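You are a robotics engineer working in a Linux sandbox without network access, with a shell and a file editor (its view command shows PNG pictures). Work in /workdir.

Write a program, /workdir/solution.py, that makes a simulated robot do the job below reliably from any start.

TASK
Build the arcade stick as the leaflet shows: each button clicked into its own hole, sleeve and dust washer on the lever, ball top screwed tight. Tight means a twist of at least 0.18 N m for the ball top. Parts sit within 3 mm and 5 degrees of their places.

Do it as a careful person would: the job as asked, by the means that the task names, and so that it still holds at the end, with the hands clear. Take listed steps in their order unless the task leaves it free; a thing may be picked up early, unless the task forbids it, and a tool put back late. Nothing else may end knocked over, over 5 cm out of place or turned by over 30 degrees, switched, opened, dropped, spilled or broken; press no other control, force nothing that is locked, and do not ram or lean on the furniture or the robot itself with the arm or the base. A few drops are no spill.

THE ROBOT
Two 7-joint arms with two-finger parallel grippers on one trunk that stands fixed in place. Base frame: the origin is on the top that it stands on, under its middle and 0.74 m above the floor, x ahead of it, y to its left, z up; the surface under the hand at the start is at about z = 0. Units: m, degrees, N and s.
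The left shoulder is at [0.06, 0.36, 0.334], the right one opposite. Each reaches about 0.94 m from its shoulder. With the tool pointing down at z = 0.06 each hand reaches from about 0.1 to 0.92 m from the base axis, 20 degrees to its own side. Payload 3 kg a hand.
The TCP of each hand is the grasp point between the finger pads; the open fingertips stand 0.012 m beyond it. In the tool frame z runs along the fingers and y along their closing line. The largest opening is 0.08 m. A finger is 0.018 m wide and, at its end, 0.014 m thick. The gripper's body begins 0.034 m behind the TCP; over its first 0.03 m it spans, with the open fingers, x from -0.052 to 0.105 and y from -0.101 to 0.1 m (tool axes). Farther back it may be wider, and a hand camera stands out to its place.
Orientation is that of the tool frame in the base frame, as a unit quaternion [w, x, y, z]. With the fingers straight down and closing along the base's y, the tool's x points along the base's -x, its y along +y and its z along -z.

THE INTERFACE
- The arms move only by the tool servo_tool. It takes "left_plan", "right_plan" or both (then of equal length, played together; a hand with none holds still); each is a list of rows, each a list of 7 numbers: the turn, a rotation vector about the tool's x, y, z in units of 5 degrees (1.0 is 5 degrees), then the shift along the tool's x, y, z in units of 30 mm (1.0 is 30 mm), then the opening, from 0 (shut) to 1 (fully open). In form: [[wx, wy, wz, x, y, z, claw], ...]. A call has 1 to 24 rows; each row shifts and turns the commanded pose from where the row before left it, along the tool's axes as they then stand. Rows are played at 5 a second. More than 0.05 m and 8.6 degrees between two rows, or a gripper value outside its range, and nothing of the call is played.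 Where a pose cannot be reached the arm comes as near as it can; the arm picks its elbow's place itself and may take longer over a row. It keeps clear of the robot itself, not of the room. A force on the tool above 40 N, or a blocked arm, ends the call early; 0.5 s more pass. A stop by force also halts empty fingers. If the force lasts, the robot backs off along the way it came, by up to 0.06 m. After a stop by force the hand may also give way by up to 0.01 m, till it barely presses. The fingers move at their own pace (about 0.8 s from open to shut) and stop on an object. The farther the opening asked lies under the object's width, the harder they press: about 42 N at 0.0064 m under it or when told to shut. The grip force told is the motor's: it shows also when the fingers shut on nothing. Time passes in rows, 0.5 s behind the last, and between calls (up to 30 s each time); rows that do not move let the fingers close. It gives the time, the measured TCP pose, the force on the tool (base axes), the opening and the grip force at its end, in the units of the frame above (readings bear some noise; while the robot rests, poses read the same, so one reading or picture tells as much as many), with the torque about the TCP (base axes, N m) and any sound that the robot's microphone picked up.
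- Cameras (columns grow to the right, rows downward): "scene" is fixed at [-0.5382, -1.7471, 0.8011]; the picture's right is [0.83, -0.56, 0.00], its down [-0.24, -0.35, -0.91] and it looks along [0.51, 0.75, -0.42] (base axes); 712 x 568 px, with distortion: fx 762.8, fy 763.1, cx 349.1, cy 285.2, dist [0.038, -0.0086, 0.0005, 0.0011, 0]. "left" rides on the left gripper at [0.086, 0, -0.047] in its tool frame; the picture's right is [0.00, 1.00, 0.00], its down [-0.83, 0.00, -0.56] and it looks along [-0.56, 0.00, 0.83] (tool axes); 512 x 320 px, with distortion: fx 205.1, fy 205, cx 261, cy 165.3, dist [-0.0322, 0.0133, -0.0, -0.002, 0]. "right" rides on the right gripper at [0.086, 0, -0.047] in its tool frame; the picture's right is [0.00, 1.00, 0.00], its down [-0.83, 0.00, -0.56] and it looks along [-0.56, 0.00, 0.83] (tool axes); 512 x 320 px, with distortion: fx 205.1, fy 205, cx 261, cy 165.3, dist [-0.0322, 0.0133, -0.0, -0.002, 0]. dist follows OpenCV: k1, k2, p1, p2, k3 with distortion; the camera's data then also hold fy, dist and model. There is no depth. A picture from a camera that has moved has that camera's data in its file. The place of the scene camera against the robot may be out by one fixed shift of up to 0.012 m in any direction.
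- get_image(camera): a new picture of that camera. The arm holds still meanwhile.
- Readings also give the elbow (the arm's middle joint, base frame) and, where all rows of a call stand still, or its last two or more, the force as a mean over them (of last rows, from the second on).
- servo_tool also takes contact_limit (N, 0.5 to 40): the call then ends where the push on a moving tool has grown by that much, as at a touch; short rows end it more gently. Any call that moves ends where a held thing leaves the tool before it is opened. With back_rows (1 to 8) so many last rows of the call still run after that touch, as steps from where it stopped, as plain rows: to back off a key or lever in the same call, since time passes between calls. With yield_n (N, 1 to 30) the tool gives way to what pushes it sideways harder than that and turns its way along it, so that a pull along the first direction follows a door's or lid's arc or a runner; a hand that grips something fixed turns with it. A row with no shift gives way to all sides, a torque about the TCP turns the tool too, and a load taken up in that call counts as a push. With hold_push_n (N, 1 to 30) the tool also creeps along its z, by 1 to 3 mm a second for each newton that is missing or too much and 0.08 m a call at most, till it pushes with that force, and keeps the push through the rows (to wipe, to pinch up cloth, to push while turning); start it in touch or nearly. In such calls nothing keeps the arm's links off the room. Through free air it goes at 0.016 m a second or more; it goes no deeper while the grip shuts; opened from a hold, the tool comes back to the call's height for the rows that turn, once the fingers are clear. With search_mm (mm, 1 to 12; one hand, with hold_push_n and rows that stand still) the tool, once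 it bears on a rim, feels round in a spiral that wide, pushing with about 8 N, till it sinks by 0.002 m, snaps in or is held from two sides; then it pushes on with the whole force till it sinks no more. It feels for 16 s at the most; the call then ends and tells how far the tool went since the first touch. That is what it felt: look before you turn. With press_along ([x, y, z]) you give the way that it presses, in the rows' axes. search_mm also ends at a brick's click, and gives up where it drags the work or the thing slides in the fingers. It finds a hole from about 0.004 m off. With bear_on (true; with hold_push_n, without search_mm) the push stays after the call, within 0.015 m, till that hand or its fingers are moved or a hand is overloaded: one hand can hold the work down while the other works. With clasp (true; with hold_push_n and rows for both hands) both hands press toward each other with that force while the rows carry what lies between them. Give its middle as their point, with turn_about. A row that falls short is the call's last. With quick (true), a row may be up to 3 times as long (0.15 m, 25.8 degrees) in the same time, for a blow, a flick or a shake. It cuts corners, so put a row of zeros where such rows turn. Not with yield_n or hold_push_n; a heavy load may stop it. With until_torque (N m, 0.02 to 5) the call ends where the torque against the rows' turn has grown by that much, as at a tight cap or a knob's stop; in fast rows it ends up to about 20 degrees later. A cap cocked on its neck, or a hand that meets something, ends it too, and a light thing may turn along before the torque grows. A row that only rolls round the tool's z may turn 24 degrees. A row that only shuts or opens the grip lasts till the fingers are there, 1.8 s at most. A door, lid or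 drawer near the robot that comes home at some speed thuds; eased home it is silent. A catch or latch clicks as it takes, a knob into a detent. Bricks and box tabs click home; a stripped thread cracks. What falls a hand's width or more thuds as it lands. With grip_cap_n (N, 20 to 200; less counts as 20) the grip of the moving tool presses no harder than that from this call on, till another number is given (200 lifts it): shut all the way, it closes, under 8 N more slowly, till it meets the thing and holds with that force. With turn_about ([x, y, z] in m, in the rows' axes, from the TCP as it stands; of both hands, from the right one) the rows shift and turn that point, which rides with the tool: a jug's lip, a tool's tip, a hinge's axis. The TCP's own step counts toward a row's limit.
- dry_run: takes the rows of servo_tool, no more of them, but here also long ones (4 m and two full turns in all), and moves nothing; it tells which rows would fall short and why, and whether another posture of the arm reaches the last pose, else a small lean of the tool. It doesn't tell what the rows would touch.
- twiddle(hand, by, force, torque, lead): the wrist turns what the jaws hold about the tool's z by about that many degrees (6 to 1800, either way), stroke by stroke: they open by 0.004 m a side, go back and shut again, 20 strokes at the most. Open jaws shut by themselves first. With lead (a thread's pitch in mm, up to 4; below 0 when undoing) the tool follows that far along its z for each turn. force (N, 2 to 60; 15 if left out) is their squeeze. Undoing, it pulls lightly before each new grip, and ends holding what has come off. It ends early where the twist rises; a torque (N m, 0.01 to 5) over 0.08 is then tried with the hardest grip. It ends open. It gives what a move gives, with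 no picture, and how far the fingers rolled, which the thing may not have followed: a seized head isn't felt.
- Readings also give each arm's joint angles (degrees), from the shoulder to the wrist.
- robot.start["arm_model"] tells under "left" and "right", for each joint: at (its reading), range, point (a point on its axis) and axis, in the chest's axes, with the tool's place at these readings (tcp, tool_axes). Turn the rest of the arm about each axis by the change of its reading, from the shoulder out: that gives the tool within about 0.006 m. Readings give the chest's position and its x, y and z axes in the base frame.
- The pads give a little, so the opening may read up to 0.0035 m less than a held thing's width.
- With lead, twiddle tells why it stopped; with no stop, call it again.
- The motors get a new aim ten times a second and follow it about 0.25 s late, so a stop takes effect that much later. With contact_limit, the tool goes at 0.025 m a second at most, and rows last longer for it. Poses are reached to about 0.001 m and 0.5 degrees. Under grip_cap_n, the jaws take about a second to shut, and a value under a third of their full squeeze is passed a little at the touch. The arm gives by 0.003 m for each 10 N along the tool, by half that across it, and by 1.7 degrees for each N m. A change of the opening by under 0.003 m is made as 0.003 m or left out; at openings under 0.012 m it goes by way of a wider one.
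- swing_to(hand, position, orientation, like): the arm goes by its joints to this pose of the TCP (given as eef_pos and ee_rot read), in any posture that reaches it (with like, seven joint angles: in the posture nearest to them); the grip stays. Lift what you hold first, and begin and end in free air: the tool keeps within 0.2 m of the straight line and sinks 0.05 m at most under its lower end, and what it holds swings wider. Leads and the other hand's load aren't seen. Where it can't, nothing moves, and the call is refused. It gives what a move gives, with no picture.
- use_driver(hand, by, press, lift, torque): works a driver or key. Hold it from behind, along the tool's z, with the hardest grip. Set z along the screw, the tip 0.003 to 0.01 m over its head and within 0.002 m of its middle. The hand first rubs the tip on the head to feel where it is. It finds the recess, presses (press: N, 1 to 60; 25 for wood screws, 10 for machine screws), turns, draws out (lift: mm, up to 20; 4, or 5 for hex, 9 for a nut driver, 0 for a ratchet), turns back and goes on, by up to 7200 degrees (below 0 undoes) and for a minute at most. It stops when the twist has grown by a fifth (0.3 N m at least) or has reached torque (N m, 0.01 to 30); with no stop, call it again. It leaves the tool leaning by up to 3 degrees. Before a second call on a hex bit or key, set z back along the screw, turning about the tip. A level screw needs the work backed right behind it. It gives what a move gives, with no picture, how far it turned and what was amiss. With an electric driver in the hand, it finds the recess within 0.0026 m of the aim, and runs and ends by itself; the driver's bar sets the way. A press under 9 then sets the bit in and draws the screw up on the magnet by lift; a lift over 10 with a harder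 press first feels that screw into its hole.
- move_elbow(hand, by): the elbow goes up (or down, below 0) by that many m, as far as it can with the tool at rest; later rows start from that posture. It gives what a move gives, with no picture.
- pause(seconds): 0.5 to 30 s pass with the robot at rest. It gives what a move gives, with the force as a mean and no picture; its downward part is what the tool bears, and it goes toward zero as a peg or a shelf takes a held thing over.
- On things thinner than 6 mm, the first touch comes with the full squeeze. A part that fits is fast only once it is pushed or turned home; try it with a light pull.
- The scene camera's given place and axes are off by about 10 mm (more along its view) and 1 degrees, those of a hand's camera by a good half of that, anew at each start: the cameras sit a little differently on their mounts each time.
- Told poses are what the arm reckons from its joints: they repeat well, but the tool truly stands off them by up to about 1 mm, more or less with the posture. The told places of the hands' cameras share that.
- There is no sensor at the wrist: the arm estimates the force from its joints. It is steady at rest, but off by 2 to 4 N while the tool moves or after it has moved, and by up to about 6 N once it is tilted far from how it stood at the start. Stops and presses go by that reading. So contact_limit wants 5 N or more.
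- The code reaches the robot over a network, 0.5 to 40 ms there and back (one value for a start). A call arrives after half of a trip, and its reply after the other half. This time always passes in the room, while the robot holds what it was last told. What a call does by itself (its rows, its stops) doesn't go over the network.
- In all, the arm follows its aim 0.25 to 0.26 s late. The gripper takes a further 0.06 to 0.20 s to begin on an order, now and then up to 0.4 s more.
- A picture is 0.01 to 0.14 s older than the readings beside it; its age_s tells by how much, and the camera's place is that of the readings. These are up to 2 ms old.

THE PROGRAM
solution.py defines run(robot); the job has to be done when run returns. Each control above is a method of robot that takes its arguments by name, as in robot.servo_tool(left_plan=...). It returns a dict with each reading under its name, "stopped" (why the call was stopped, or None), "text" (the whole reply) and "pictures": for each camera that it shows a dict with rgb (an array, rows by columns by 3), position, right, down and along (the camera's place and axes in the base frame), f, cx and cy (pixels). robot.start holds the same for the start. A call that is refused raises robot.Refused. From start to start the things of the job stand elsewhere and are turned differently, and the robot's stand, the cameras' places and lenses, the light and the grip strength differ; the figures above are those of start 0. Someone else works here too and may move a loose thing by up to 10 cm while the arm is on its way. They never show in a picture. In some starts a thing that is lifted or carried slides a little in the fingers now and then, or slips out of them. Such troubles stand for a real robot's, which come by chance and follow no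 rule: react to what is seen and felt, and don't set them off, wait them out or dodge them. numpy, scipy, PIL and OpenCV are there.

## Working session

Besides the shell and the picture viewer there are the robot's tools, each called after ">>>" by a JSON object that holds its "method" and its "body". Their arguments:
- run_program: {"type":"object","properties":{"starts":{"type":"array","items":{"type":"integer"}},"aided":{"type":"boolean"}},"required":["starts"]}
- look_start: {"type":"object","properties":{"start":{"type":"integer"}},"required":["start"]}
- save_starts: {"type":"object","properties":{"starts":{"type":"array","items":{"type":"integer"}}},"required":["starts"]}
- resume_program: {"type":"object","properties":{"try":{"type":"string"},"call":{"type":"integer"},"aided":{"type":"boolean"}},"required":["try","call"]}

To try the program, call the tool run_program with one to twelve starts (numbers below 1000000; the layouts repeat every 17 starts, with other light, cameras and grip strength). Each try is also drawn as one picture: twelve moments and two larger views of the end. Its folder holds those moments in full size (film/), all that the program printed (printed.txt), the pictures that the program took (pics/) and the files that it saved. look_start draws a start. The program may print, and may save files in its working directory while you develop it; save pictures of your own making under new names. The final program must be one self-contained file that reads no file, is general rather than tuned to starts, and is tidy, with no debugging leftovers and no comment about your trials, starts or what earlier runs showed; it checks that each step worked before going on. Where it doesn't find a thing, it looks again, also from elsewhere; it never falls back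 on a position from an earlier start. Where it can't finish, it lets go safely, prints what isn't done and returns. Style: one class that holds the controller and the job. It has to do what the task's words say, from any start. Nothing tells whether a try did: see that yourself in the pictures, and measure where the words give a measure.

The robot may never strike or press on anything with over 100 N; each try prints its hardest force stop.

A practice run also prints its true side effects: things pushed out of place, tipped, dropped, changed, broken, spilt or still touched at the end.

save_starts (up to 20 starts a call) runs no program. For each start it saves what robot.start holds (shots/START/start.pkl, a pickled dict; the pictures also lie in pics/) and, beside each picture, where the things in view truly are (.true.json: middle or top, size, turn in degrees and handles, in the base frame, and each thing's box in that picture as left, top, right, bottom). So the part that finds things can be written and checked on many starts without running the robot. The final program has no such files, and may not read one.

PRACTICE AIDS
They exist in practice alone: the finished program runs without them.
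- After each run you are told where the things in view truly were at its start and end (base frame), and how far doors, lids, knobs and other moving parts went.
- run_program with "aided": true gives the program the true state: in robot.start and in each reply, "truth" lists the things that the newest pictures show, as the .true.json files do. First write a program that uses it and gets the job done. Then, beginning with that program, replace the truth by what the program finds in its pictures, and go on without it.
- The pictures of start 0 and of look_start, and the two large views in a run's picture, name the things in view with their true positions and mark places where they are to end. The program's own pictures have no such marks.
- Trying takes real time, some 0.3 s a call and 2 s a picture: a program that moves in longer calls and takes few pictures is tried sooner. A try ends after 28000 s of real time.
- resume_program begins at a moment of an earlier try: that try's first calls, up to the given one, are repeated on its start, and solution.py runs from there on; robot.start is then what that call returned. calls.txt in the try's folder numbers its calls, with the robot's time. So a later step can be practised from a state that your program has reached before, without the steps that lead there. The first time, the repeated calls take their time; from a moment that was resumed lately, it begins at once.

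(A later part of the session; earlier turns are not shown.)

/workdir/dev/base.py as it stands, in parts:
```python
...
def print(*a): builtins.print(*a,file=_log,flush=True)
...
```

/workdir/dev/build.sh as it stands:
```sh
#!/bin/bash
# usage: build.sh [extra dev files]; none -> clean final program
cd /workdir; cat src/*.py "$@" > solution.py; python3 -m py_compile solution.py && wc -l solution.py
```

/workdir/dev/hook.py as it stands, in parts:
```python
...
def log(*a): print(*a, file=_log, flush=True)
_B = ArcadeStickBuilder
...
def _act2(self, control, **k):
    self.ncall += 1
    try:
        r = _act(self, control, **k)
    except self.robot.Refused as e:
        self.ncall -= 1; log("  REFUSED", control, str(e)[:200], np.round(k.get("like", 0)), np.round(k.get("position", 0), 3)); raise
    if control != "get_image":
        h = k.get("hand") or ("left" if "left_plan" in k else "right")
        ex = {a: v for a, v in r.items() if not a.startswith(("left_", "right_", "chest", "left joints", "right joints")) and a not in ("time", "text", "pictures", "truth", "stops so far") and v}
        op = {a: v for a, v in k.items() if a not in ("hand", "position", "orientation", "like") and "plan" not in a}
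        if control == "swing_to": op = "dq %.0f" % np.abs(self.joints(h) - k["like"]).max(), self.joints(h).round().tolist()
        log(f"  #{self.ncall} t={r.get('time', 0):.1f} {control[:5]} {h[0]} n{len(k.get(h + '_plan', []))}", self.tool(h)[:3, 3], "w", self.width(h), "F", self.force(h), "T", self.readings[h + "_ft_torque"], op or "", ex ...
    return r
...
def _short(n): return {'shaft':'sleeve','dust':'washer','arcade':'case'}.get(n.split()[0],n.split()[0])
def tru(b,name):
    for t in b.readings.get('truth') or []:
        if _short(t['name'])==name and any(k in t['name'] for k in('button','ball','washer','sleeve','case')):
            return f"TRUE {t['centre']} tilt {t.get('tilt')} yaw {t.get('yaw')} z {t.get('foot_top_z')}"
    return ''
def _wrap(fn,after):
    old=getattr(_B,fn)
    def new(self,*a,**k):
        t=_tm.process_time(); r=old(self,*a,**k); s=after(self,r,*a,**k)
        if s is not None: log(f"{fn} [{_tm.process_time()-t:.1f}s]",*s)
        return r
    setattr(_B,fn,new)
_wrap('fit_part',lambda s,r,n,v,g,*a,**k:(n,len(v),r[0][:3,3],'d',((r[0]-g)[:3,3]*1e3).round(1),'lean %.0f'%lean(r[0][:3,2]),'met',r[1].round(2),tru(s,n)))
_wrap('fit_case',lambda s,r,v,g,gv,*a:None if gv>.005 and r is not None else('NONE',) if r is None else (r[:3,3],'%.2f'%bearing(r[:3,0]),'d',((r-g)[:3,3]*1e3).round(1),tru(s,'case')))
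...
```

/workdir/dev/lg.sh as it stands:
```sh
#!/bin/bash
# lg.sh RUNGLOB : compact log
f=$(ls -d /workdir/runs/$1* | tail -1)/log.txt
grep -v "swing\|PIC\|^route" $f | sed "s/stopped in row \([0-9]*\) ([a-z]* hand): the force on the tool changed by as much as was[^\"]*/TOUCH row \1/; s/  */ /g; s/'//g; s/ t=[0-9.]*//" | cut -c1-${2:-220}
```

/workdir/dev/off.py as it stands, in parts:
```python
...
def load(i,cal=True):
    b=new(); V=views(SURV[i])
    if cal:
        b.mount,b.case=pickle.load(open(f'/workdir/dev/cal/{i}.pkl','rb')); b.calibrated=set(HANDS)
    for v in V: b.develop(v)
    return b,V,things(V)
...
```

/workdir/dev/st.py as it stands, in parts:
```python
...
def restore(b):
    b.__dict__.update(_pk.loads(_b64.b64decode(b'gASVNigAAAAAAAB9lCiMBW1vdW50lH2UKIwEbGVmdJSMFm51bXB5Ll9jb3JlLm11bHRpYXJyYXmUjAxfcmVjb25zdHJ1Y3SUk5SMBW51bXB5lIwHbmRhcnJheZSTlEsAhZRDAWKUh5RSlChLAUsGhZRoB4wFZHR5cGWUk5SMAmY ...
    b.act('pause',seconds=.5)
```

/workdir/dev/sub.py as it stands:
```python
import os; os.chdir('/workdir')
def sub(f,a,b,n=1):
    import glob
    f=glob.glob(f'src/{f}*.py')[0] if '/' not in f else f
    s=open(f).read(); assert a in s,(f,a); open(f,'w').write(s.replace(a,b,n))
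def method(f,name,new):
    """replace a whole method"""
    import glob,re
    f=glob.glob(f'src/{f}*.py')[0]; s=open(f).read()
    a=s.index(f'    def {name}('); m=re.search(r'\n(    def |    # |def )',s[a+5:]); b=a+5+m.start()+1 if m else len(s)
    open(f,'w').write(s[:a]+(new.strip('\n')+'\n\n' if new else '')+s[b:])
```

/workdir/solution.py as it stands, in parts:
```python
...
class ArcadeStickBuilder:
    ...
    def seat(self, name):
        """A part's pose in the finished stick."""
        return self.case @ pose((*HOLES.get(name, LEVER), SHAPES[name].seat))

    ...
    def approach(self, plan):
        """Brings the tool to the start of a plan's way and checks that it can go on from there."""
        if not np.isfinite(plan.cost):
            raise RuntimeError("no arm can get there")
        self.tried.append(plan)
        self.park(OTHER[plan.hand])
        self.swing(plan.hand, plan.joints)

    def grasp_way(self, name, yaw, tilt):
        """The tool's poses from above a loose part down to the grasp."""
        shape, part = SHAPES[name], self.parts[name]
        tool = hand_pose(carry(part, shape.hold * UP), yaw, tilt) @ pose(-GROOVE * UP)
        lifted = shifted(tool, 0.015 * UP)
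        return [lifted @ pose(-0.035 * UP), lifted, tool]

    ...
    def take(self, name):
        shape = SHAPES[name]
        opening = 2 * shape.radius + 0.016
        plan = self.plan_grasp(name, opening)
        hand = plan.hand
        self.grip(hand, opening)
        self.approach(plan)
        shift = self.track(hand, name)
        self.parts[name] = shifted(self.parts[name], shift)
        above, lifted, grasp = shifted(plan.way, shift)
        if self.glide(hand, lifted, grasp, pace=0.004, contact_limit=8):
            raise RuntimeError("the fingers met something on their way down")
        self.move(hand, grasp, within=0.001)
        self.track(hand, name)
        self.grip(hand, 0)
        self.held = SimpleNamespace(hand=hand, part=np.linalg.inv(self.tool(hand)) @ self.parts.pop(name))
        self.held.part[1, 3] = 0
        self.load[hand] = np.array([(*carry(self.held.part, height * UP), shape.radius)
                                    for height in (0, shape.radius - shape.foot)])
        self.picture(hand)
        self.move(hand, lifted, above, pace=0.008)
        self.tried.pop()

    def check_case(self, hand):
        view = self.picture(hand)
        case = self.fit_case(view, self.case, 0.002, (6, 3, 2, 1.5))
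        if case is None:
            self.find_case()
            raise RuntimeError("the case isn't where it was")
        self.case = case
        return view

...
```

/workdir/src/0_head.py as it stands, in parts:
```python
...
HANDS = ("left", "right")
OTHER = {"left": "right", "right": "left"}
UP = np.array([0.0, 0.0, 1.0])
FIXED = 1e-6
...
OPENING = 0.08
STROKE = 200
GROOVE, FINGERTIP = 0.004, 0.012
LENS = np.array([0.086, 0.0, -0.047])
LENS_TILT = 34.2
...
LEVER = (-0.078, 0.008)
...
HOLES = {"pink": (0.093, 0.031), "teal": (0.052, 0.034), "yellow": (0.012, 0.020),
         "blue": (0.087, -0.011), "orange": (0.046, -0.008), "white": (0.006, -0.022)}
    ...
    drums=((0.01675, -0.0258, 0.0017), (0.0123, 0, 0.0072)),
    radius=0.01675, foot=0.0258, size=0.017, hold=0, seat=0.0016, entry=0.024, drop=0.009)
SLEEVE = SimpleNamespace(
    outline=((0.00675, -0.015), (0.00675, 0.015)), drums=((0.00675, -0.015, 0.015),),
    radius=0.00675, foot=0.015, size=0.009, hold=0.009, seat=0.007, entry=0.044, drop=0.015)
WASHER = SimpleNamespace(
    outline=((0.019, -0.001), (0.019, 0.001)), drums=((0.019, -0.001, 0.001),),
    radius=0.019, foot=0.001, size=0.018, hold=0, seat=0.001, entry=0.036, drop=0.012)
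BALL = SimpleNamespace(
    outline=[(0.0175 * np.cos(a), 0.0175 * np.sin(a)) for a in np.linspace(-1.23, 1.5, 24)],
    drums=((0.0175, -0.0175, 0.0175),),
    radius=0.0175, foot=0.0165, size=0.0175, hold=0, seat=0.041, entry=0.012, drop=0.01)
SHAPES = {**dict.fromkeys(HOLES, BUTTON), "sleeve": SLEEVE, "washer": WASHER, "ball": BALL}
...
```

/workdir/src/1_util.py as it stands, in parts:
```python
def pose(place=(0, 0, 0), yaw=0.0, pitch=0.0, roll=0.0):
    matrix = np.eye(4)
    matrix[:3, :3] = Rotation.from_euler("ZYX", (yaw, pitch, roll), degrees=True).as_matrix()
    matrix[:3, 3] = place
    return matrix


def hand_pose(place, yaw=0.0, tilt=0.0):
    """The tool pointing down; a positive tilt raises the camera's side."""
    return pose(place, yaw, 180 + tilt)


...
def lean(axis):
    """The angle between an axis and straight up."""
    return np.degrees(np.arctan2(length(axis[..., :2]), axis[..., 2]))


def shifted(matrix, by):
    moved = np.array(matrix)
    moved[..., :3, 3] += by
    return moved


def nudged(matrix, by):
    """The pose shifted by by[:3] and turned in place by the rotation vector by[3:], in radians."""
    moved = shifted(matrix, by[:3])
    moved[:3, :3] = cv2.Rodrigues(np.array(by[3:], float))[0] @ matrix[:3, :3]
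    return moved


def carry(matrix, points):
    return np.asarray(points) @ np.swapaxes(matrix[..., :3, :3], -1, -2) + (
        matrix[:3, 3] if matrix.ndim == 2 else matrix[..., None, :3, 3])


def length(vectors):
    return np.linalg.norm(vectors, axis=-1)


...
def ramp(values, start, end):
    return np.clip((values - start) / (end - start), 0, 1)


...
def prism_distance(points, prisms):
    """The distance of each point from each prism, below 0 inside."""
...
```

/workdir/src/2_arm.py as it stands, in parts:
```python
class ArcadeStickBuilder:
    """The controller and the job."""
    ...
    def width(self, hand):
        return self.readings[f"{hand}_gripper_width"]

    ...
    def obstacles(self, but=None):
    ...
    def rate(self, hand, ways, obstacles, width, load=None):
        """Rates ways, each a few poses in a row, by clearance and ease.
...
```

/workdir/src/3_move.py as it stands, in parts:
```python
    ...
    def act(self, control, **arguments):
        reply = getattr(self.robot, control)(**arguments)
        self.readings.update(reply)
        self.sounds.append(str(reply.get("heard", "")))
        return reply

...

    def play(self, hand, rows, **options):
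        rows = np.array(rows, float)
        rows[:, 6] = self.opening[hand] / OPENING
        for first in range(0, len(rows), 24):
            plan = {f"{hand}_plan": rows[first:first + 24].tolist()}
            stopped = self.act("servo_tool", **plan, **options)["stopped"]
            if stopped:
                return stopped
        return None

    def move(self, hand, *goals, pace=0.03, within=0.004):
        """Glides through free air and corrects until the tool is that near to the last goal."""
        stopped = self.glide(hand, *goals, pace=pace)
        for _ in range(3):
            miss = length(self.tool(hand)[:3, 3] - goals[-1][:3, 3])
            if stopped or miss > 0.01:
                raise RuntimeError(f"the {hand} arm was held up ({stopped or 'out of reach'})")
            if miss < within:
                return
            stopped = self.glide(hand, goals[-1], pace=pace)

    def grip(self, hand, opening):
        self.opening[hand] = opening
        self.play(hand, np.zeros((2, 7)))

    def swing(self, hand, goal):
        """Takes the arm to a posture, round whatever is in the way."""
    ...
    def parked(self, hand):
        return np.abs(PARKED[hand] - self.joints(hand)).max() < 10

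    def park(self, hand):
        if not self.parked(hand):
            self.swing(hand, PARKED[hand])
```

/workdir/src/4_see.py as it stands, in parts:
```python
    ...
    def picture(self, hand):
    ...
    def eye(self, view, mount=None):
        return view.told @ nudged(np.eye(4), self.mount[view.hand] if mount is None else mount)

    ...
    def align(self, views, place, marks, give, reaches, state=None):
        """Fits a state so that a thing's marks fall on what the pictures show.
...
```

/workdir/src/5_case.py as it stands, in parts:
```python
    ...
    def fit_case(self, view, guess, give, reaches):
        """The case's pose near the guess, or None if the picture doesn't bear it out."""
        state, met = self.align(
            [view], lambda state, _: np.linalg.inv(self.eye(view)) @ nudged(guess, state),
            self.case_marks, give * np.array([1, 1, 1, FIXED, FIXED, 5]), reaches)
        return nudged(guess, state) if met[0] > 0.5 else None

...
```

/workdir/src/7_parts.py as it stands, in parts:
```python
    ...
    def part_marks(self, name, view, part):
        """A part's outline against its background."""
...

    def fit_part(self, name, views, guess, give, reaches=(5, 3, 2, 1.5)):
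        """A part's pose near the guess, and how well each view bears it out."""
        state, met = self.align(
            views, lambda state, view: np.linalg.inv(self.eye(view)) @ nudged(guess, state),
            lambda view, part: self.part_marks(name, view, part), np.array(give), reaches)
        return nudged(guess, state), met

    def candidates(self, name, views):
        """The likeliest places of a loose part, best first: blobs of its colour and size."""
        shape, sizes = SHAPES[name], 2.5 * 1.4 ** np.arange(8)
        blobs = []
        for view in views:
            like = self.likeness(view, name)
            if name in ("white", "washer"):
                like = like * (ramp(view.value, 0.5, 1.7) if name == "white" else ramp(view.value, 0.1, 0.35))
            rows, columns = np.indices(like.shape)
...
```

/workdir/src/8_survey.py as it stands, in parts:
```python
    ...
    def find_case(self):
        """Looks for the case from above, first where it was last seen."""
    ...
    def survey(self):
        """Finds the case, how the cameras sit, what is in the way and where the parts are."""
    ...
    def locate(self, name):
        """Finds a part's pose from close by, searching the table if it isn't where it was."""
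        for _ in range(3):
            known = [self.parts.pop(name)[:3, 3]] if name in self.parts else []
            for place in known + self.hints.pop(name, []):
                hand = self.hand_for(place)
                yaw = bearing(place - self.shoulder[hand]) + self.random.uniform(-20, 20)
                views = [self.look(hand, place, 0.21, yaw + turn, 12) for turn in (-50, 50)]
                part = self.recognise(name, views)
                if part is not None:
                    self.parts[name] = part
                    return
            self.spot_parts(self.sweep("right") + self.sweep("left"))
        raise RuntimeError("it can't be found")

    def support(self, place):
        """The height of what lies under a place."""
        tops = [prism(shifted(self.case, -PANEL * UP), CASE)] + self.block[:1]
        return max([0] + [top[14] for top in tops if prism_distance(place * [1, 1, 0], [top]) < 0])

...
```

>>> {"method": "resume_program", "body": {"try": "015_start2", "call": 188, "aided": true}}

```text
start 2: the program ran to its end; ended at 400 s after 11 calls; force stops 0; side effects: none; picture: runs/016_start2/film.png
truly, at the start (base frame, m): arcade stick case middle [0.35, -0.147, 0.044], turned -87.0 degrees; shaft sleeve middle [0.354, 0.024, 0.015], turned -176.0 degrees; dust washer middle [0.281, 0.086, 0.023], turned 89.0 degrees; orange arcade button middle [0.167, -0.045, 0.017], turned -52.0 degrees; pink arcade button middle [0.344, -0.341, 0.017], turned -83.0 degrees; white arcade button middle [0.2, -0.241, 0.017], turned 173.0 degrees; teal arcade button middle [0.215, -0.295, 0.017], turned 77.0 degrees; blue arcade button middle [0.25, -0.409, 0.017], turned -58.0 degrees; yellow arcade button middle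 [0.435, -0.336, 0.017], turned 170.0 degrees; ball top middle [0.234, 0.168, 0.017], turned 137.0 degrees; arcade stick leaflet middle [0.606, -0.164, 0.133], turned -83.0 degrees; gamepad leaflet middle [0.469, -0.66, 0.133], turned -90.0 degrees; peg block middle [0.281, 0.086, 0.014], turned -91.0 degrees; blue plug middle [0.414, 0.209, 0.006], turned 90.0 degrees; blue plug middle [0.414, 0.264, 0.006], turned 90.0 degrees; blue lead middle [0.294, 0.236, 0.003]
truly, at the end (base frame, m): arcade stick case middle [0.349, -0.147, 0.044], turned -87.0 degrees; shaft sleeve middle [0.353, -0.069, 0.063], turned 114.0 degrees; dust washer middle [0.352, -0.068, 0.053], turned -43.0 degrees; orange arcade button middle [0.167, -0.045, 0.017], turned -52.0 degrees; teal arcade button middle [0.215, -0.295, 0.017], turned 77.0 degrees; blue arcade button middle [0.25, -0.409, 0.017], turned -58.0 degrees; ball top middle [0.352, -0.068, 0.095], turned -174.0 degrees; peg block middle [0.281, 0.086, 0.014], turned -91.0 degrees; arcade stick leaflet middle [0.606, -0.164, 0.133], turned -83.0 degrees; blue plug middle [0.414, 0.209, 0.006], turned 90.0 degrees; blue lead middle [0.294, 0.236, 0.003]; blue plug middle [0.414, 0.264, 0.006], turned 90.0 degrees; green plug middle [0.414, 0.321, 0.006], turned 90.0 degrees; green lead middle [0.294, 0.348, 0.003]
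```

```bash
cd /workdir && dev/lg.sh 016 700
```

```text
 #1 pause r n0 [ 0.3526 -0.0683 0.104 ] w 0.033 F [ 2. 1.8 -6.3] T [-0.33, 0.23, 0.0] {seconds: 0.5} 
 #2 servo r n1 [ 0.3526 -0.0683 0.104 ] w 0.033 F [ 0.7 0.2 -0.3] T [-0.37, 0.25, 0.0] 
 #3 servo r n2 [ 0.3526 -0.0683 0.104 ] w 0.043 F [1.4 1.1 0.2] T [-0.35, 0.27, -0.05] 
 #4 servo r n5 [ 0.3524 -0.0685 0.1037] w 0.043 F [ 0.7 0.3 -0.5] T [-0.14, 0.06, -0.13] 
back TRUE [0.353, -0.068, 0.1] tilt 0 yaw 2.0 z [0.083, 0.117] TRUE [0.349, -0.147, 0.044] tilt 0 yaw -87.0 z [0.0, 0.088] TRUE [0.353, -0.067, 0.075] tilt 35 yaw 85.0 z [0.063, 0.088] [ 43.5 5.4 1.4 153.8 -0.3 21. -38.3]
 #6 twidd r n0 [ 0.3523 -0.0681 0.0995] w 0.0514 F [ 0.6 0.9 -0.2] T [-0.42, -0.03, 0.02] {by: 1800, force: 15, torque: 0.25, lead: 1.0} {fingers rolled: 1040.0, strokes: 7}
tw TRUE [0.353, -0.068, 0.097] tilt 0 yaw 44.0 z [0.081, 0.114] TRUE [0.349, -0.147, 0.044] tilt 0 yaw -87.0 z [0.0, 0.088] TRUE [0.353, -0.069, 0.076] tilt 25 yaw -40.0 z [0.064, 0.087] [ 38.5 6.3 6.1 153.8 -2.3 19.8 103.9]
 #8 twidd r n0 [ 0.3521 -0.0679 0.0966] w 0.0512 F [ 0.2 0.3 -1.5] T [-0.11, -0.01, 0.28] {by: 1800, force: 15, torque: 0.25, lead: 1.0} {fingers rolled: 900.0, strokes: 6}
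tw TRUE [0.352, -0.068, 0.095] tilt 0 yaw -134.0 z [0.078, 0.112] TRUE [0.349, -0.147, 0.044] tilt 0 yaw -87.0 z [0.0, 0.088] TRUE [0.352, -0.068, 0.053] tilt 0 yaw -43.0 z [0.052, 0.054] [ 36.7 6.8 7.7 153.8 -2.9 19.3 104.7]
 #10 twidd r n0 [ 0.3519 -0.0679 0.0964] w 0.0513 F [ 0.6 0. -0.5] T [-0.05, -0.06, 0.0] {by: 1800, force: 15, torque: 0.25, lead: 1.0} {stopped: the twist at the wrist rose to the torque asked for, fingers rolled: 31.0, strokes: 2}
tw TRUE [0.352, -0.068, 0.095] tilt 0 yaw -174.0 z [0.078, 0.111] TRUE [0.349, -0.147, 0.044] tilt 0 yaw -87.0 z [0.0, 0.088] TRUE [0.352, -0.068, 0.053] tilt 0 yaw -43.0 z [0.052, 0.054] [ 10.4 8.2 32. 153.7 -13.1 19.6 -85.6]
```

```bash
cd /workdir && cat > dev/e8.py <<'E'
def run(robot):
    b=ArcadeStickBuilder(robot); restore(b); name='ball'; h='right'
    try:
        def pic(t): b.picture(h); log(t,tru(b,name),tru(b,'case'))
        b.grip(h,.045); b.play(h,[[0,0,-4,0,0,0,0]]*9); b.grip(h,0); pic('back')
        for k in range(30):
            b.play(h,[[0,0,.8,0,0,0,0]]+[[0]*7]*2)
            if k%3==2: pic('t')
    except Exception: log(_tb.format_exc()); print('EXC')
E
dev/build.sh dev/hook.py dev/st.py dev/e8.py
```

```text
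1142 solution.py
```

>>> {"method": "resume_program", "body": {"try": "016_start2", "call": 197, "aided": true}}

```text
start 2: the program ran to its end; ended at 416 s after 45 calls; force stops 0; side effects: arcade ball is still touched; picture: runs/017_start2/film.png
truly, at the start (base frame, m): arcade stick case middle [0.35, -0.147, 0.044], turned -87.0 degrees; shaft sleeve middle [0.354, 0.024, 0.015], turned -176.0 degrees; dust washer middle [0.281, 0.086, 0.023], turned 89.0 degrees; orange arcade button middle [0.167, -0.045, 0.017], turned -52.0 degrees; pink arcade button middle [0.344, -0.341, 0.017], turned -83.0 degrees; white arcade button middle [0.2, -0.241, 0.017], turned 173.0 degrees; teal arcade button middle [0.215, -0.295, 0.017], turned 77.0 degrees; blue arcade button middle [0.25, -0.409, 0.017], turned -58.0 degrees; yellow arcade button middle [0.435, -0.336, 0.017], turned 170.0 degrees; ball top middle [0.234, 0.168, 0.017], turned 137.0 degrees; arcade stick leaflet middle [0.606, -0.164, 0.133], turned -83.0 degrees; gamepad leaflet middle [0.469, -0.66, 0.133], turned -90.0 degrees; peg block middle [0.281, 0.086, 0.014], turned -91.0 degrees; blue plug middle [0.414, 0.209, 0.006], turned 90.0 degrees; blue plug middle [0.414, 0.264, 0.006], turned 90.0 degrees; blue lead middle [0.294, 0.236, 0.003]
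truly, at the end (base frame, m): arcade stick case middle [0.349, -0.147, 0.044], turned -87.0 degrees; shaft sleeve middle [0.353, -0.068, 0.063], turned 114.0 degrees; dust washer middle [0.352, -0.068, 0.053], turned -43.0 degrees; orange arcade button middle [0.167, -0.045, 0.017], turned -52.0 degrees; pink arcade button middle [0.386, -0.238, 0.045], turned -49.0 degrees; yellow arcade button middle [0.435, -0.336, 0.017], turned 170.0 degrees; ball top middle [0.352, -0.068, 0.095], turned 160.0 degrees; peg block middle [0.281, 0.086, 0.014], turned -91.0 degrees; arcade stick leaflet middle [0.606, -0.164, 0.133], turned -83.0 degrees; blue plug middle [0.414, 0.209, 0.006], turned 90.0 degrees; blue lead middle [0.294, 0.236, 0.003]; blue plug middle [0.414, 0.264, 0.006], turned 90.0 degrees; green plug middle [0.414, 0.321, 0.006], turned 90.0 degrees; green lead middle [0.294, 0.348, 0.003]
```

```bash
cd /workdir && dev/lg.sh 017 200 | sed 's/servo r n3 \[[^]]*\]//'
```

```text
 #1 pause r n0 [ 0.3521 -0.068 0.0965] w 0.0512 F [ 0.2 0.4 -1.6] T [-0.12, 0.0, 0.27] {seconds: 0.5} 
 #2 servo r n2 [ 0.3521 -0.068 0.0964] w 0.0452 F [ 0.2 0.4 -1.5] T [-0.12, 0.0, 0.27] 
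 #3 servo r n9 [ 0.3518 -0.0675 0.0971] w 0.0452 F [ 1.2 1.2 -0.7] T [-0.27, 0.17, -0.02] 
 #4 servo r n2 [ 0.3521 -0.0679 0.0969] w 0.0329 F [ 0.8 2. -0.9] T [-0.37, -0.01, 0.0] 
back TRUE [0.352, -0.068, 0.095] tilt 0 yaw -134.0 z [0.078, 0.112] TRUE [0.349, -0.147, 0.044] tilt 0 yaw -87.0 z [0.0, 0.088]
 #6  w 0.0329 F [ 1.3 1.1 -0.3] T [-0.34, 0.03, 0.11] 
 #7  w 0.0328 F [ 0.9 0.7 -0.7] T [-0.36, 0.08, 0.07] 
 #8  w 0.0328 F [1.7 1.8 0.1] T [-0.62, 0.46, 0.1] 
t TRUE [0.352, -0.068, 0.095] tilt 0 yaw -146.0 z [0.078, 0.112] TRUE [0.349, -0.147, 0.044] tilt 0 yaw -87.0 z [0.0, 0.088]
 #10  w 0.0328 F [1. 2. 0.6] T [-0.59, 0.13, 0.13] 
 #11  w 0.0328 F [ 1.2 0.7 -0.5] T [-0.54, 0.1, 0.0] 
 #12  w 0.0328 F [ 2. 0.9 -0.8] T [-0.32, 0.38, 0.21] 
t TRUE [0.352, -0.068, 0.095] tilt 0 yaw -157.0 z [0.078, 0.111] TRUE [0.349, -0.147, 0.044] tilt 0 yaw -87.0 z [0.0, 0.088]
 #14  w 0.0328 F [ 1.7 1.7 -0.5] T [-0.39, 0.38, 0.18] 
 #15  w 0.0328 F [ 1. 1.1 -0.1] T [-0.41, 0.31, 0.11] 
 #16  w 0.0328 F [ 0.4 0.2 -0.2] T [-0.4, 0.25, 0.16] 
t TRUE [0.352, -0.068, 0.095] tilt 0 yaw -169.0 z [0.078, 0.111] TRUE [0.349, -0.147, 0.044] tilt 0 yaw -87.0 z [0.0, 0.088]
 #18  w 0.0328 F [ 0.8 1.6 -1.2] T [-0.32, 0.04, 0.02] 
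 #19  w 0.0328 F [1. 0.3 0.4] T [-0.59, 0.05, 0.25] 
 #20  w 0.0328 F [1.3 0.2 0.4] T [-0.17, 0.24, 0.25] 
t TRUE [0.352, -0.068, 0.095] tilt 0 yaw 180.0 z [0.078, 0.111] TRUE [0.349, -0.147, 0.044] tilt 0 yaw -87.0 z [0.0, 0.088]
 #22  w 0.0328 F [ 0.7 1.2 -0.2] T [-0.14, 0.22, 0.01] 
 #23  w 0.0328 F [ 1.5 1.4 -0.3] T [-0.42, -0.02, 0.29] 
 #24  w 0.0328 F [ 1.3 0.7 -0.1] T [-0.16, 0.49, 0.39] 
t TRUE [0.352, -0.068, 0.095] tilt 0 yaw 169.0 z [0.078, 0.111] TRUE [0.349, -0.147, 0.044] tilt 0 yaw -87.0 z [0.0, 0.088]
 #26  w 0.0329 F [ 5.3 1.7 -0.8] T [-0.54, 0.1, 0.41] 
 #27  w 0.0331 F [ 3.7 1.2 -0.1] T [-0.19, 0.29, 0.55] 
 #28  w 0.0333 F [0.6 1.2 0.1] T [-0.44, -0.01, 0.6] 
t TRUE [0.352, -0.068, 0.095] tilt 0 yaw 163.0 z [0.078, 0.111] TRUE [0.349, -0.147, 0.044] tilt 0 yaw -87.0 z [0.0, 0.088]
 #30  w 0.0335 F [1.3 0.5 0.2] T [-0.63, -0.14, 0.21] 
 #31  w 0.0335 F [ 2.2 -1.4 0.2] T [-0.67, -0.1, 0.28] 
 #32  w 0.0335 F [ 1.7 -2.3 4.4] T [-0.45, 0.39, 0.29] 
t TRUE [0.352, -0.068, 0.095] tilt 0 yaw 162.0 z [0.078, 0.111] TRUE [0.349, -0.147, 0.044] tilt 0 yaw -87.0 z [0.0, 0.088]
 #34  w 0.0333 F [ 4.1 -1. 2.7] T [-0.45, 0.13, 0.47] 
 #35  w 0.0331 F [ 4.2 -2.3 2.4] T [-0.38, -0.03, 0.22] 
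 #36  w 0.033 F [ 4.2 -1.6 2.9] T [-0.42, 0.08, 0.32] 
t TRUE [0.352, -0.068, 0.095] tilt 0 yaw 162.0 z [0.078, 0.111] TRUE [0.349, -0.147, 0.044] tilt 0 yaw -87.0 z [0.0, 0.088]
 #38  w 0.0331 F [ 2.4 -2. 1.1] T [-0.52, -0.05, 0.61] 
 #39  w 0.0332 F [ 2.7 -2.5 -0.1] T [-0.28, 0.11, 0.51] 
 #40  w 0.0334 F [ 1.6 -3.7 2.8] T [-0.19, 0.06, 0.6] 
t TRUE [0.352, -0.068, 0.095] tilt 0 yaw 161.0 z [0.078, 0.111] TRUE [0.349, -0.147, 0.044] tilt 0 yaw -87.0 z [0.0, 0.088]
 #42  w 0.0335 F [ 2.1 -2.7 2.7] T [-0.41, 0.08, 0.52] 
 #43  w 0.0335 F [ 1.1 -2.6 2.9] T [-0.04, 0.12, 0.26] 
 #44  w 0.0333 F [ 1.1 -2.9 1.6] T [-0.19, 0.23, 0.16] 
t TRUE [0.352, -0.068, 0.095] tilt 0 yaw 160.0 z [0.078, 0.111] TRUE [0.349, -0.147, 0.044] tilt 0 yaw -87.0 z [0.0, 0.088]
```

```bash
cd /workdir
python3 - <<'E'
import sys; sys.path.insert(0,'dev')
from sub import *
sub('0','seat=0.007, entry=0.044, drop=0.015','seat=0.0106, entry=0.04, drop=0.006')
sub('0','seat=0.041, entry=0.012, drop=0.01','seat=0.0421, entry=0.011, drop=0.006')
sub('0','STROKE = 200\n','')
s=open('src/0_head.py').read().rstrip('\n')
open('src/0_head.py','w').write(s+'''

# Screwing: the turn of one stroke, the turn that the thread takes, and the twist that is tight.
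STROKE, THREAD, TIGHT = 200, 2200, 0.18
''')
method('3','glide','''
    def rows(self, hand, goals, pace, swivel):
        """Rows that lead the tool straight from pose to pose, by steps of at most that size."""
        rows, now = [], self.tool(hand)
        for goal in goals:
            turn = Rotation.from_matrix(now[:3, :3].T @ goal[:3, :3]).as_rotvec(degrees=True)
            shift = now[:3, :3].T @ (goal[:3, 3] - now[:3, 3])
            count = int(max(length(shift) / pace, length(turn) / swivel)) + 1
            for k in range(count):
                along = Rotation.from_rotvec(-turn * k / count, degrees=True).apply(shift)
                rows.append([*turn / count / 5, *along / count / 0.03, self.opening[hand] / OPENING])
            now = goal
        return np.array(rows)

    def glide(self, hand, *goals, pace=0.03, **options):
        return self.play(hand, self.rows(hand, goals, pace, 7), **options)
''')
method('3','play','''
    def play(self, hand, rows, **options):
        """Plays any number of rows; returns why they stopped early, or None."""
        rows = np.array(rows, float)
        rows[:, 6] = self.opening[hand] / OPENING
        for batch in np.array_split(rows, (len(rows) + 23) // 24):
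            stopped = self.act("servo_tool", **{f"{hand}_plan": batch.tolist()}, **options)["stopped"]
            if stopped:
                return stopped
        return None

    def feel(self, hand, goal, force, pace=0.0015):
        """Goes slowly down to a goal, or until it touches; returns how far above the goal it is."""
        self.glide(hand, goal, pace=pace, contact_limit=force)
        return self.tool(hand)[2, 3] - goal[2, 3]

    def roll(self, hand, turn, **options):
        """Turns the tool about its own axis; returns the twist that it feels afterwards."""
        count = int(np.ceil(abs(turn) / 20))
        if self.play(hand, [[0, 0, turn / count / 5, 0, 0, 0, 0]] * count, **options):
            raise RuntimeError(f"the {hand} hand can't turn")
        return self.readings[f"{hand}_ft_torque"][2]
''')
method('2','force','')
method('4','look','''
    def blocked(self, tools, target, but=None):
        """For each pose of a tool, whether something stands between its camera and the target."""
        lenses = carry(np.asarray(tools), [LENS])
        sights = target + np.linspace(0.15, 0.95, 17)[:, None] * (lenses - target)
        return prism_distance(sights, self.obstacles(but)).min((1, 2)) < 0.008

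    def look(self, hand, target, distance, yaw=0, tilt=LENS_TILT, name=None):
        """Takes a picture of the target from a new place, as near to that side as the arm can."""
        options = list(product((0, 20, -20, 45, -45, 75, -75, 120, -120, 180),
                               (0, -15, 15, -30, 30), (0, 0.05, 0.12)))
        tools = []
        for turn, nod, back in options:
            tool = hand_pose((0, 0, 0), yaw + turn, tilt + nod)
            aim = tool @ pose(LENS, 0, -LENS_TILT) @ [0.08 * distance, 0, distance + back, 1]
            tools.append(shifted(tool, target - aim[:3]))
        tools = np.array(tools)
        self.park(OTHER[hand])
        costs, joints = self.rate(hand, tools[:, None], self.obstacles(), None, self.load[hand])
        costs += np.abs(options) @ [1 / 40, 1 / 25, 10] + length(joints - self.joints(hand)) / 200
        costs += 4 * ramp(length(carry(tools - self.tool(hand), [LENS])[:, 0]), 0.1, 0.03)
        costs += 0 if name is None else 5 * self.blocked(tools, target, name)
        if not np.isfinite(costs.min()):
            raise RuntimeError(f"the {hand} camera can't be brought there")
        self.swing(hand, joints[costs.argmin()])
        return self.picture(hand)
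''')
method('7','fit_part','''
    def fit_part(self, name, views, guess, give, reaches=(5, 3, 2, 1.5)):
        """A part's pose near the guess, and how well each view bears it out.

        give is how far it may be shifted along its own axes and turned about them.
        """
        def moved(state):
            return guess @ nudged(np.eye(4), state)

        state, met = self.align(
            views, lambda state, view: np.linalg.inv(self.eye(view)) @ moved(state),
            lambda view, part: self.part_marks(name, view, part),
            np.maximum(np.r_[give, np.zeros(6 - len(give))], FIXED), reaches)
        return moved(state), met
''')
sub('8','self.look(hand, place, 0.21, yaw + turn, 12) for turn in (-50, 50)','self.look(hand, place, 0.2, yaw + turn, 2, name) for turn in (-55, 55)')
E
cat > src/9_job.py <<'E'
    # Planning

    def seat(self, name):
        """A part's pose in the finished stick."""
        return self.case @ pose((*HOLES.get(name, LEVER), SHAPES[name].seat))

    def choose(self, hand, ways, name, opening, extra=0):
        """The plan for the best of these ways; those near a way that has failed are shunned."""
        ways = np.array(ways)
        costs, joints = self.rate(hand, ways, self.obstacles(but=name), opening)
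        costs += extra + length(joints - self.joints(hand)) / 400
        for tried in self.tried:
            apart = length(((ways[:, -1] - tried.way[-1]) * [1.5, 1.5, 4, 60]).reshape(-1, 16))
            costs += 6 * np.exp(-apart ** 2) * (tried.hand == hand)
        best = costs.argmin()
        return SimpleNamespace(hand=hand, cost=costs[best], way=ways[best], joints=joints[best])

    def grasp_way(self, name, yaw, tilt):
        """The tool's poses from above a loose part down to the grasp."""
        part = self.parts[name]
        tool = hand_pose(carry(part, SHAPES[name].hold * UP), yaw, tilt) @ pose(-GROOVE * UP)
        lowest = carry(tool, [(-0.009, 0, FINGERTIP), (0.009, 0, FINGERTIP)])[:, 2].min()
        tool = shifted(tool, max(self.support(part[:3, 3]) + 0.002 - lowest, 0) * UP)
        lifted = shifted(tool, 0.025 * UP)
        return [lifted @ pose(-0.025 * UP), lifted, tool]

    def plan_insertion(self, hand, name, held):
        """The best way to bring a part that is held like this to its seat."""
        shape = SHAPES[name]
        ways = [[self.seat(name) @ pose(rise * UP, yaw) @ np.linalg.inv(held)
                 for rise in (shape.entry + 0.02, shape.drop)] for yaw in range(0, 360, 10)]
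        slant = lean(-held[:3, 2])
        if name == "ball":
            ways = [way + [way[-1] @ pose(yaw=turn) for turn in range(25, STROKE + 1, 25)] for way in ways]
            return self.choose(hand, ways, name, 0.05, 0 if slant < 8 else np.inf)
        ways += [[above, shifted(below, rise * UP)] for rise in (0.004, 0.008) for above, below in ways]
        return self.choose(hand, ways, name, shape.release, slant / 10 + np.repeat((0, 1.5, 5), 36))

    def plan_staging(self, hand, name, held):
        """The best way to stand a held part on a free spot, or at least to turn it toward that."""
        reach = length((self.bare[:, None] - list(self.shoulder.values()))[..., :2])
        room = prism_distance(self.bare + 0.02 * UP, self.stand + self.obstacles(but=name)).min(1)
        strain = (((reach - 0.5) / 0.25) ** 4).sum(1) + 8 * ramp(room, 0.09, 0.02) ** 2
        options = list(product(np.argsort(strain)[:8], range(0, 360, 30)))
        ways = [[pose(self.bare[spot] + (SHAPES[name].foot + rise) * UP, yaw) @ np.linalg.inv(held)
                 for rise in (0.05, 0.001)] for spot, yaw in options]
        return self.choose(hand, ways, name, SHAPES[name].release, strain[np.transpose(options)[0]])

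    def easiest_insertion(self, name):
        square = pose((GROOVE + SHAPES[name].hold) * UP, 0, 180)
        return min(self.plan_insertion(hand, name, square).cost for hand in HANDS)

    def plan_grasp(self, name, opening):
        """The grasp from which the part gets most easily to its seat."""
        easiest, best = self.easiest_insertion(name), None
        for tilt, hand in product((0, 18, -18, 30, -30, 40, 48, 56), HANDS):
            if best is not None and best.cost < easiest + min(abs(tilt) / 10, DETOUR):
                break
            ways = np.array([self.grasp_way(name, yaw, tilt) for yaw in range(0, 360, 10)])
            unseen = self.blocked(ways[:, 0], self.parts[name][:3, 3], name)
            plan = self.choose(hand, ways, name, opening, abs(tilt) / 30 + 4 * unseen)
            if np.isfinite(plan.cost):
                held = np.linalg.inv(plan.way[-1]) @ self.parts[name]
                plan.cost += min(self.plan_insertion(hand, name, held).cost, easiest + DETOUR)
            if best is None or plan.cost < best.cost:
                best = plan
        return best

    # Handling a part

    def approach(self, plan):
        """Brings the tool to the start of a plan's way and checks that it can go on from there."""
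        if not np.isfinite(plan.cost):
            raise RuntimeError("no arm can get there")
        self.tried.append(plan)
        self.park(OTHER[plan.hand])
        self.swing(plan.hand, plan.joints)
        rows = self.rows(plan.hand, plan.way[1:], 1, 90)
        if f"{plan.hand} hand would fall short" in self.act("dry_run", **{f"{plan.hand}_plan": rows.tolist()}):
            raise RuntimeError(f"the {plan.hand} arm would fall short")

    def take(self, name):
        """Picks a loose part up."""
        shape = SHAPES[name]
        opening = 2 * shape.radius + 0.016
        plan = self.plan_grasp(name, opening)
        hand = plan.hand
        self.grip(hand, opening)
        self.approach(plan)
        part, met = self.fit_part(name, [self.picture(hand)], self.parts[name], [0.002] * 2)
        if met[0] < 0.3:
            self.tried.pop()
            raise RuntimeError("it isn't where it was")
        above, lifted, grasp = shifted(plan.way, (part - self.parts[name])[:3, 3])
        self.parts[name] = part
        if self.glide(hand, lifted, grasp, pace=0.004, contact_limit=9):
            raise RuntimeError("the fingers met something on their way down")
        self.move(hand, grasp, within=0.001)
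        self.grip(hand, 0)
        if not self.holds(hand, name):
            self.grip(hand, opening)
            raise RuntimeError("the fingers didn't close on it")
        held = np.linalg.inv(self.tool(hand)) @ self.parts.pop(name)
        slant = np.degrees(np.arctan2(held[0, 2], held[2, 2]))
        self.hold(hand, name, pose(held[:3, 3] * [1, 0, 1], 0, slant))
        self.move(hand, lifted, above, pace=0.008)
        self.tried.pop()
        self.check_hold(name, self.picture(hand))

    def holds(self, hand, name):
        return -0.0045 < self.width(hand) - 2 * SHAPES[name].radius < 0.001

    def hold(self, hand, name, part):
        """Notes how a part lies in a hand."""
        shape = SHAPES[name]
        self.held = SimpleNamespace(hand=hand, part=part)
        self.load[hand] = np.array([(*carry(part, height * UP), shape.radius)
                                    for height in (0, shape.radius - shape.foot)])

    def check_hold(self, name, view):
        """Follows a part that has slid in the fingers."""
        self.fit_part(name, [view], view.tool @ self.held.part, [0.0007, 0.0005, 0.003, 0, 0.03])

    def check_case(self, view):
        """Follows the case; where it has been moved, the step has to begin anew."""
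        case = self.fit_case(view, self.case, 0.002, (6, 3, 2, 1.5))
        if case is None:
            self.tried.clear()
            self.find_case()
            raise RuntimeError("the case isn't where it was")
        self.case = case

    def release(self, name):
        hand = self.held.hand
        self.parts[name] = self.tool(hand) @ self.held.part
        self.held, self.load[hand] = None, np.zeros((0, 4))
        self.grip(hand, SHAPES[name].release)
        self.move(hand, shifted(self.tool(hand), 0.04 * UP), pace=0.01)

    def set_down(self, name, plan):
        self.approach(plan)
        self.feel(plan.hand, shifted(plan.way[-1], 0.01 * UP), 8, pace=0.004)
        self.feel(plan.hand, shifted(plan.way[-1], -0.004 * UP), 6)
        self.tried.pop()
        self.release(name)

    def insert(self, name, plan):
        """Lowers the held part into its hole or over the lever."""
        hand, shape = plan.hand, SHAPES[name]
        drop = ((plan.way[1] @ self.held.part) - self.seat(name))[2, 3]
        self.approach(plan)
        view = self.picture(hand)
        self.check_case(view)
        self.check_hold(name, view)
        seated = shifted(plan.way[0], (self.seat(name) - plan.way[0] @ self.held.part)[:3, 3])
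        self.move(hand, shifted(seated, (shape.entry + 0.004) * UP), pace=0.006, within=0.0008)
        goal = shifted(seated, drop * UP)
        if self.feel(hand, goal, 8) > 0.003:
            self.play(hand, np.zeros((3, 7)), hold_push_n=8, search_mm=5,
                      press_along=(-self.tool(hand)[2, :3]).tolist())
            if self.tool(hand)[2, 3] - goal[2, 3] > 0.003:
                raise RuntimeError("it doesn't go in")
        self.tried.pop()

    def press(self, name):
        """Clicks a button home with shut fingers."""
        top = self.seat(name)[:3, 3] + 0.0072 * UP
        options = list(product(range(0, 360, 15), (0, 12, -12, 24)))
        ways = [[hand_pose(top + rise * UP, yaw, tilt) @ pose(-FINGERTIP * UP) for rise in (0.035, 0)]
                for yaw, tilt in options]
        plan = min((self.choose(hand, ways, name, 0, np.abs(options)[:, 1] / 8 + self.parked(hand))
                    for hand in HANDS), key=lambda plan: plan.cost)
        hand = plan.hand
        self.grip(hand, 0)
        self.approach(plan)
        view = self.picture(hand)
        self.check_case(view)
        self.fit_part(name, [view], shifted(self.seat(name), 0.001 * UP), [0.001, 0.001, 0.003])
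        above, goal = shifted(plan.way, self.seat(name)[:3, 3] + 0.0072 * UP - top)
        self.feel(hand, shifted(goal, 0.008 * UP), 10, pace=0.003)
        proud = self.feel(hand, shifted(goal, -0.012 * UP), 24, pace=0.0012) - 0.012
        self.move(hand, above, pace=0.01)
        if not any("snap" in sound for sound in self.sounds):
            raise RuntimeError("it didn't click")

    def screw(self, name):
        hand = self.held.hand
        start = self.tool(hand)
        self.roll(hand, STROKE, hold_push_n=5)
        turned = self.tool(hand)
        self.play(hand, [[0, 0, 0, 0, 0, -0.04, 0]] * 4)
        if self.tool(hand)[2, 3] - turned[2, 3] > 0.002:
            raise RuntimeError("the thread hasn't caught")
        self.play(hand, [[0, 0, 0, 0, 0, 0.04, 0]] * 3)
        self.held, self.load[hand] = None, np.zeros((0, 4))
        self.parts[name] = self.seat(name)
        idle = []
        for turn in range(STROKE, 2 * THREAD, STROKE):
            steps = 10 if turn >= THREAD else 1
            self.grip(hand, BALL.release)
            idle += [self.roll(hand, -STROKE / steps) for _ in range(steps)]
            self.move(hand, shifted(start, -min(turn, THREAD) / 360e3 * UP))
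            self.grip(hand, 0)
            if not self.holds(hand, name):
                raise RuntimeError("it has left the fingers")
            twist = np.mean([self.roll(hand, STROKE / steps) for _ in range(steps)]) - np.mean(idle)
            if steps > 1 and twist > 1.2 * TIGHT:
                self.grip(hand, BALL.release)
                self.move(hand, shifted(self.tool(hand), 0.05 * UP), pace=0.01)
                print(f"ball top tightened with {twist:.2f} N m")
                return
        raise RuntimeError("it doesn't get tight")

    # The job

    def advance(self, name):
        """Does the next thing that a part needs; returns whether it is fast in its place now."""
        if self.held is None:
            self.locate(name)
            self.take(name)
        plan = self.plan_insertion(self.held.hand, name, self.held.part)
        if plan.cost > self.easiest_insertion(name) + DETOUR:
            self.set_down(name, self.plan_staging(self.held.hand, name, self.held.part))
            return False
        self.sounds.clear()
        self.insert(name, plan)
        if name == "ball":
            self.screw(name)
            return True
        self.release(name)
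        if name in HOLES:
            self.press(name)
        else:
            self.fit_part(name, [self.picture(plan.hand)], self.seat(name), [0.001, 0.001, 0.003])
        return True

    def back_off(self, name):
        """After a mishap: takes the hands up from the work and notes if the part was lost."""
        if self.held is not None and not self.holds(self.held.hand, name):
            self.release(name)
            self.parts[name][2, 3] = 0.02
        for hand in HANDS:
            if self.tool(hand)[2, 3] < 0.12:
                self.glide(hand, shifted(self.tool(hand), 0.035 * UP), pace=0.004, contact_limit=12)

    def install(self, name):
        self.tried.clear()
        for _ in range(12):
            try:
                if self.advance(name):
                    self.done.append(name)
                    return
            except RuntimeError as trouble:
                print(f"{name}: {trouble}")
                self.back_off(name)
        raise RuntimeError(f"gave up on the {name}")

    def build(self):
        try:
            self.survey()
            for name in SHAPES:
                self.install(name)
        except RuntimeError as trouble:
            print(f"Stopped: {trouble}")
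        for hand in HANDS:
            self.park(hand)


def run(robot):
    ArcadeStickBuilder(robot).build()
E
python3 - <<'E'
import sys; sys.path.insert(0,'dev')
from sub import *
sub('0','drop=0.009)','drop=0.009, release=0.04)')
sub('0','entry=0.04, drop=0.006)','entry=0.04, drop=0.006, release=0.024)')
sub('0','drop=0.012)','drop=0.01, release=0.058)')
sub('0','entry=0.011, drop=0.006)','entry=0.011, drop=0.006, release=0.046)')
open('src/0_head.py','a').write('# What it costs, as plans are rated, to set a part down and take it anew.\nDETOUR = 4\n')
sub('dev/hook.py','if control != "get_image":','if control == "dry_run":\n        if any("would fall" in a for a in r): log("  DRY", r["text"][:200])\n    elif control != "get_image":')
E
cat >> dev/hook.py <<'E'
def _inhand(s,r,n,v):
    t=[t for t in v.truth or [] if _short(t['name'])==n and 'plug' not in t['name'] and 'lead' not in t['name']]
    tr=(carry(np.linalg.inv(v.tool),t[0]['centre'])*1e3).round(1) if t else ''
    return n,'held',(s.held.part[:3,3]*1e3).round(1),'slant %.0f'%lean(-s.held.part[:3,2]),'true',tr,t and t[0].get('tilt'),'w',v.width,'grip',s.readings[v.hand+'_grip_force']
_wrap('check_hold',_inhand)
_print=print
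def print(*a): log('SAY',*a)
_inst=_B.install
def _inst2(s,n): log('=====',n,'call',s.ncall,'pic',s.npic); _inst(s,n)
_B.install=_inst2
def run(robot):
    t0=_tm.time(); b=ArcadeStickBuilder(robot)
    try: b.build()
    except Exception: log(_tb.format_exc()); _print('EXC')
    _print('real %.0f'%(_tm.time()-t0),'done',len(b.done))
E
dev/build.sh dev/hook.py
```

```text
1314 solution.py
```

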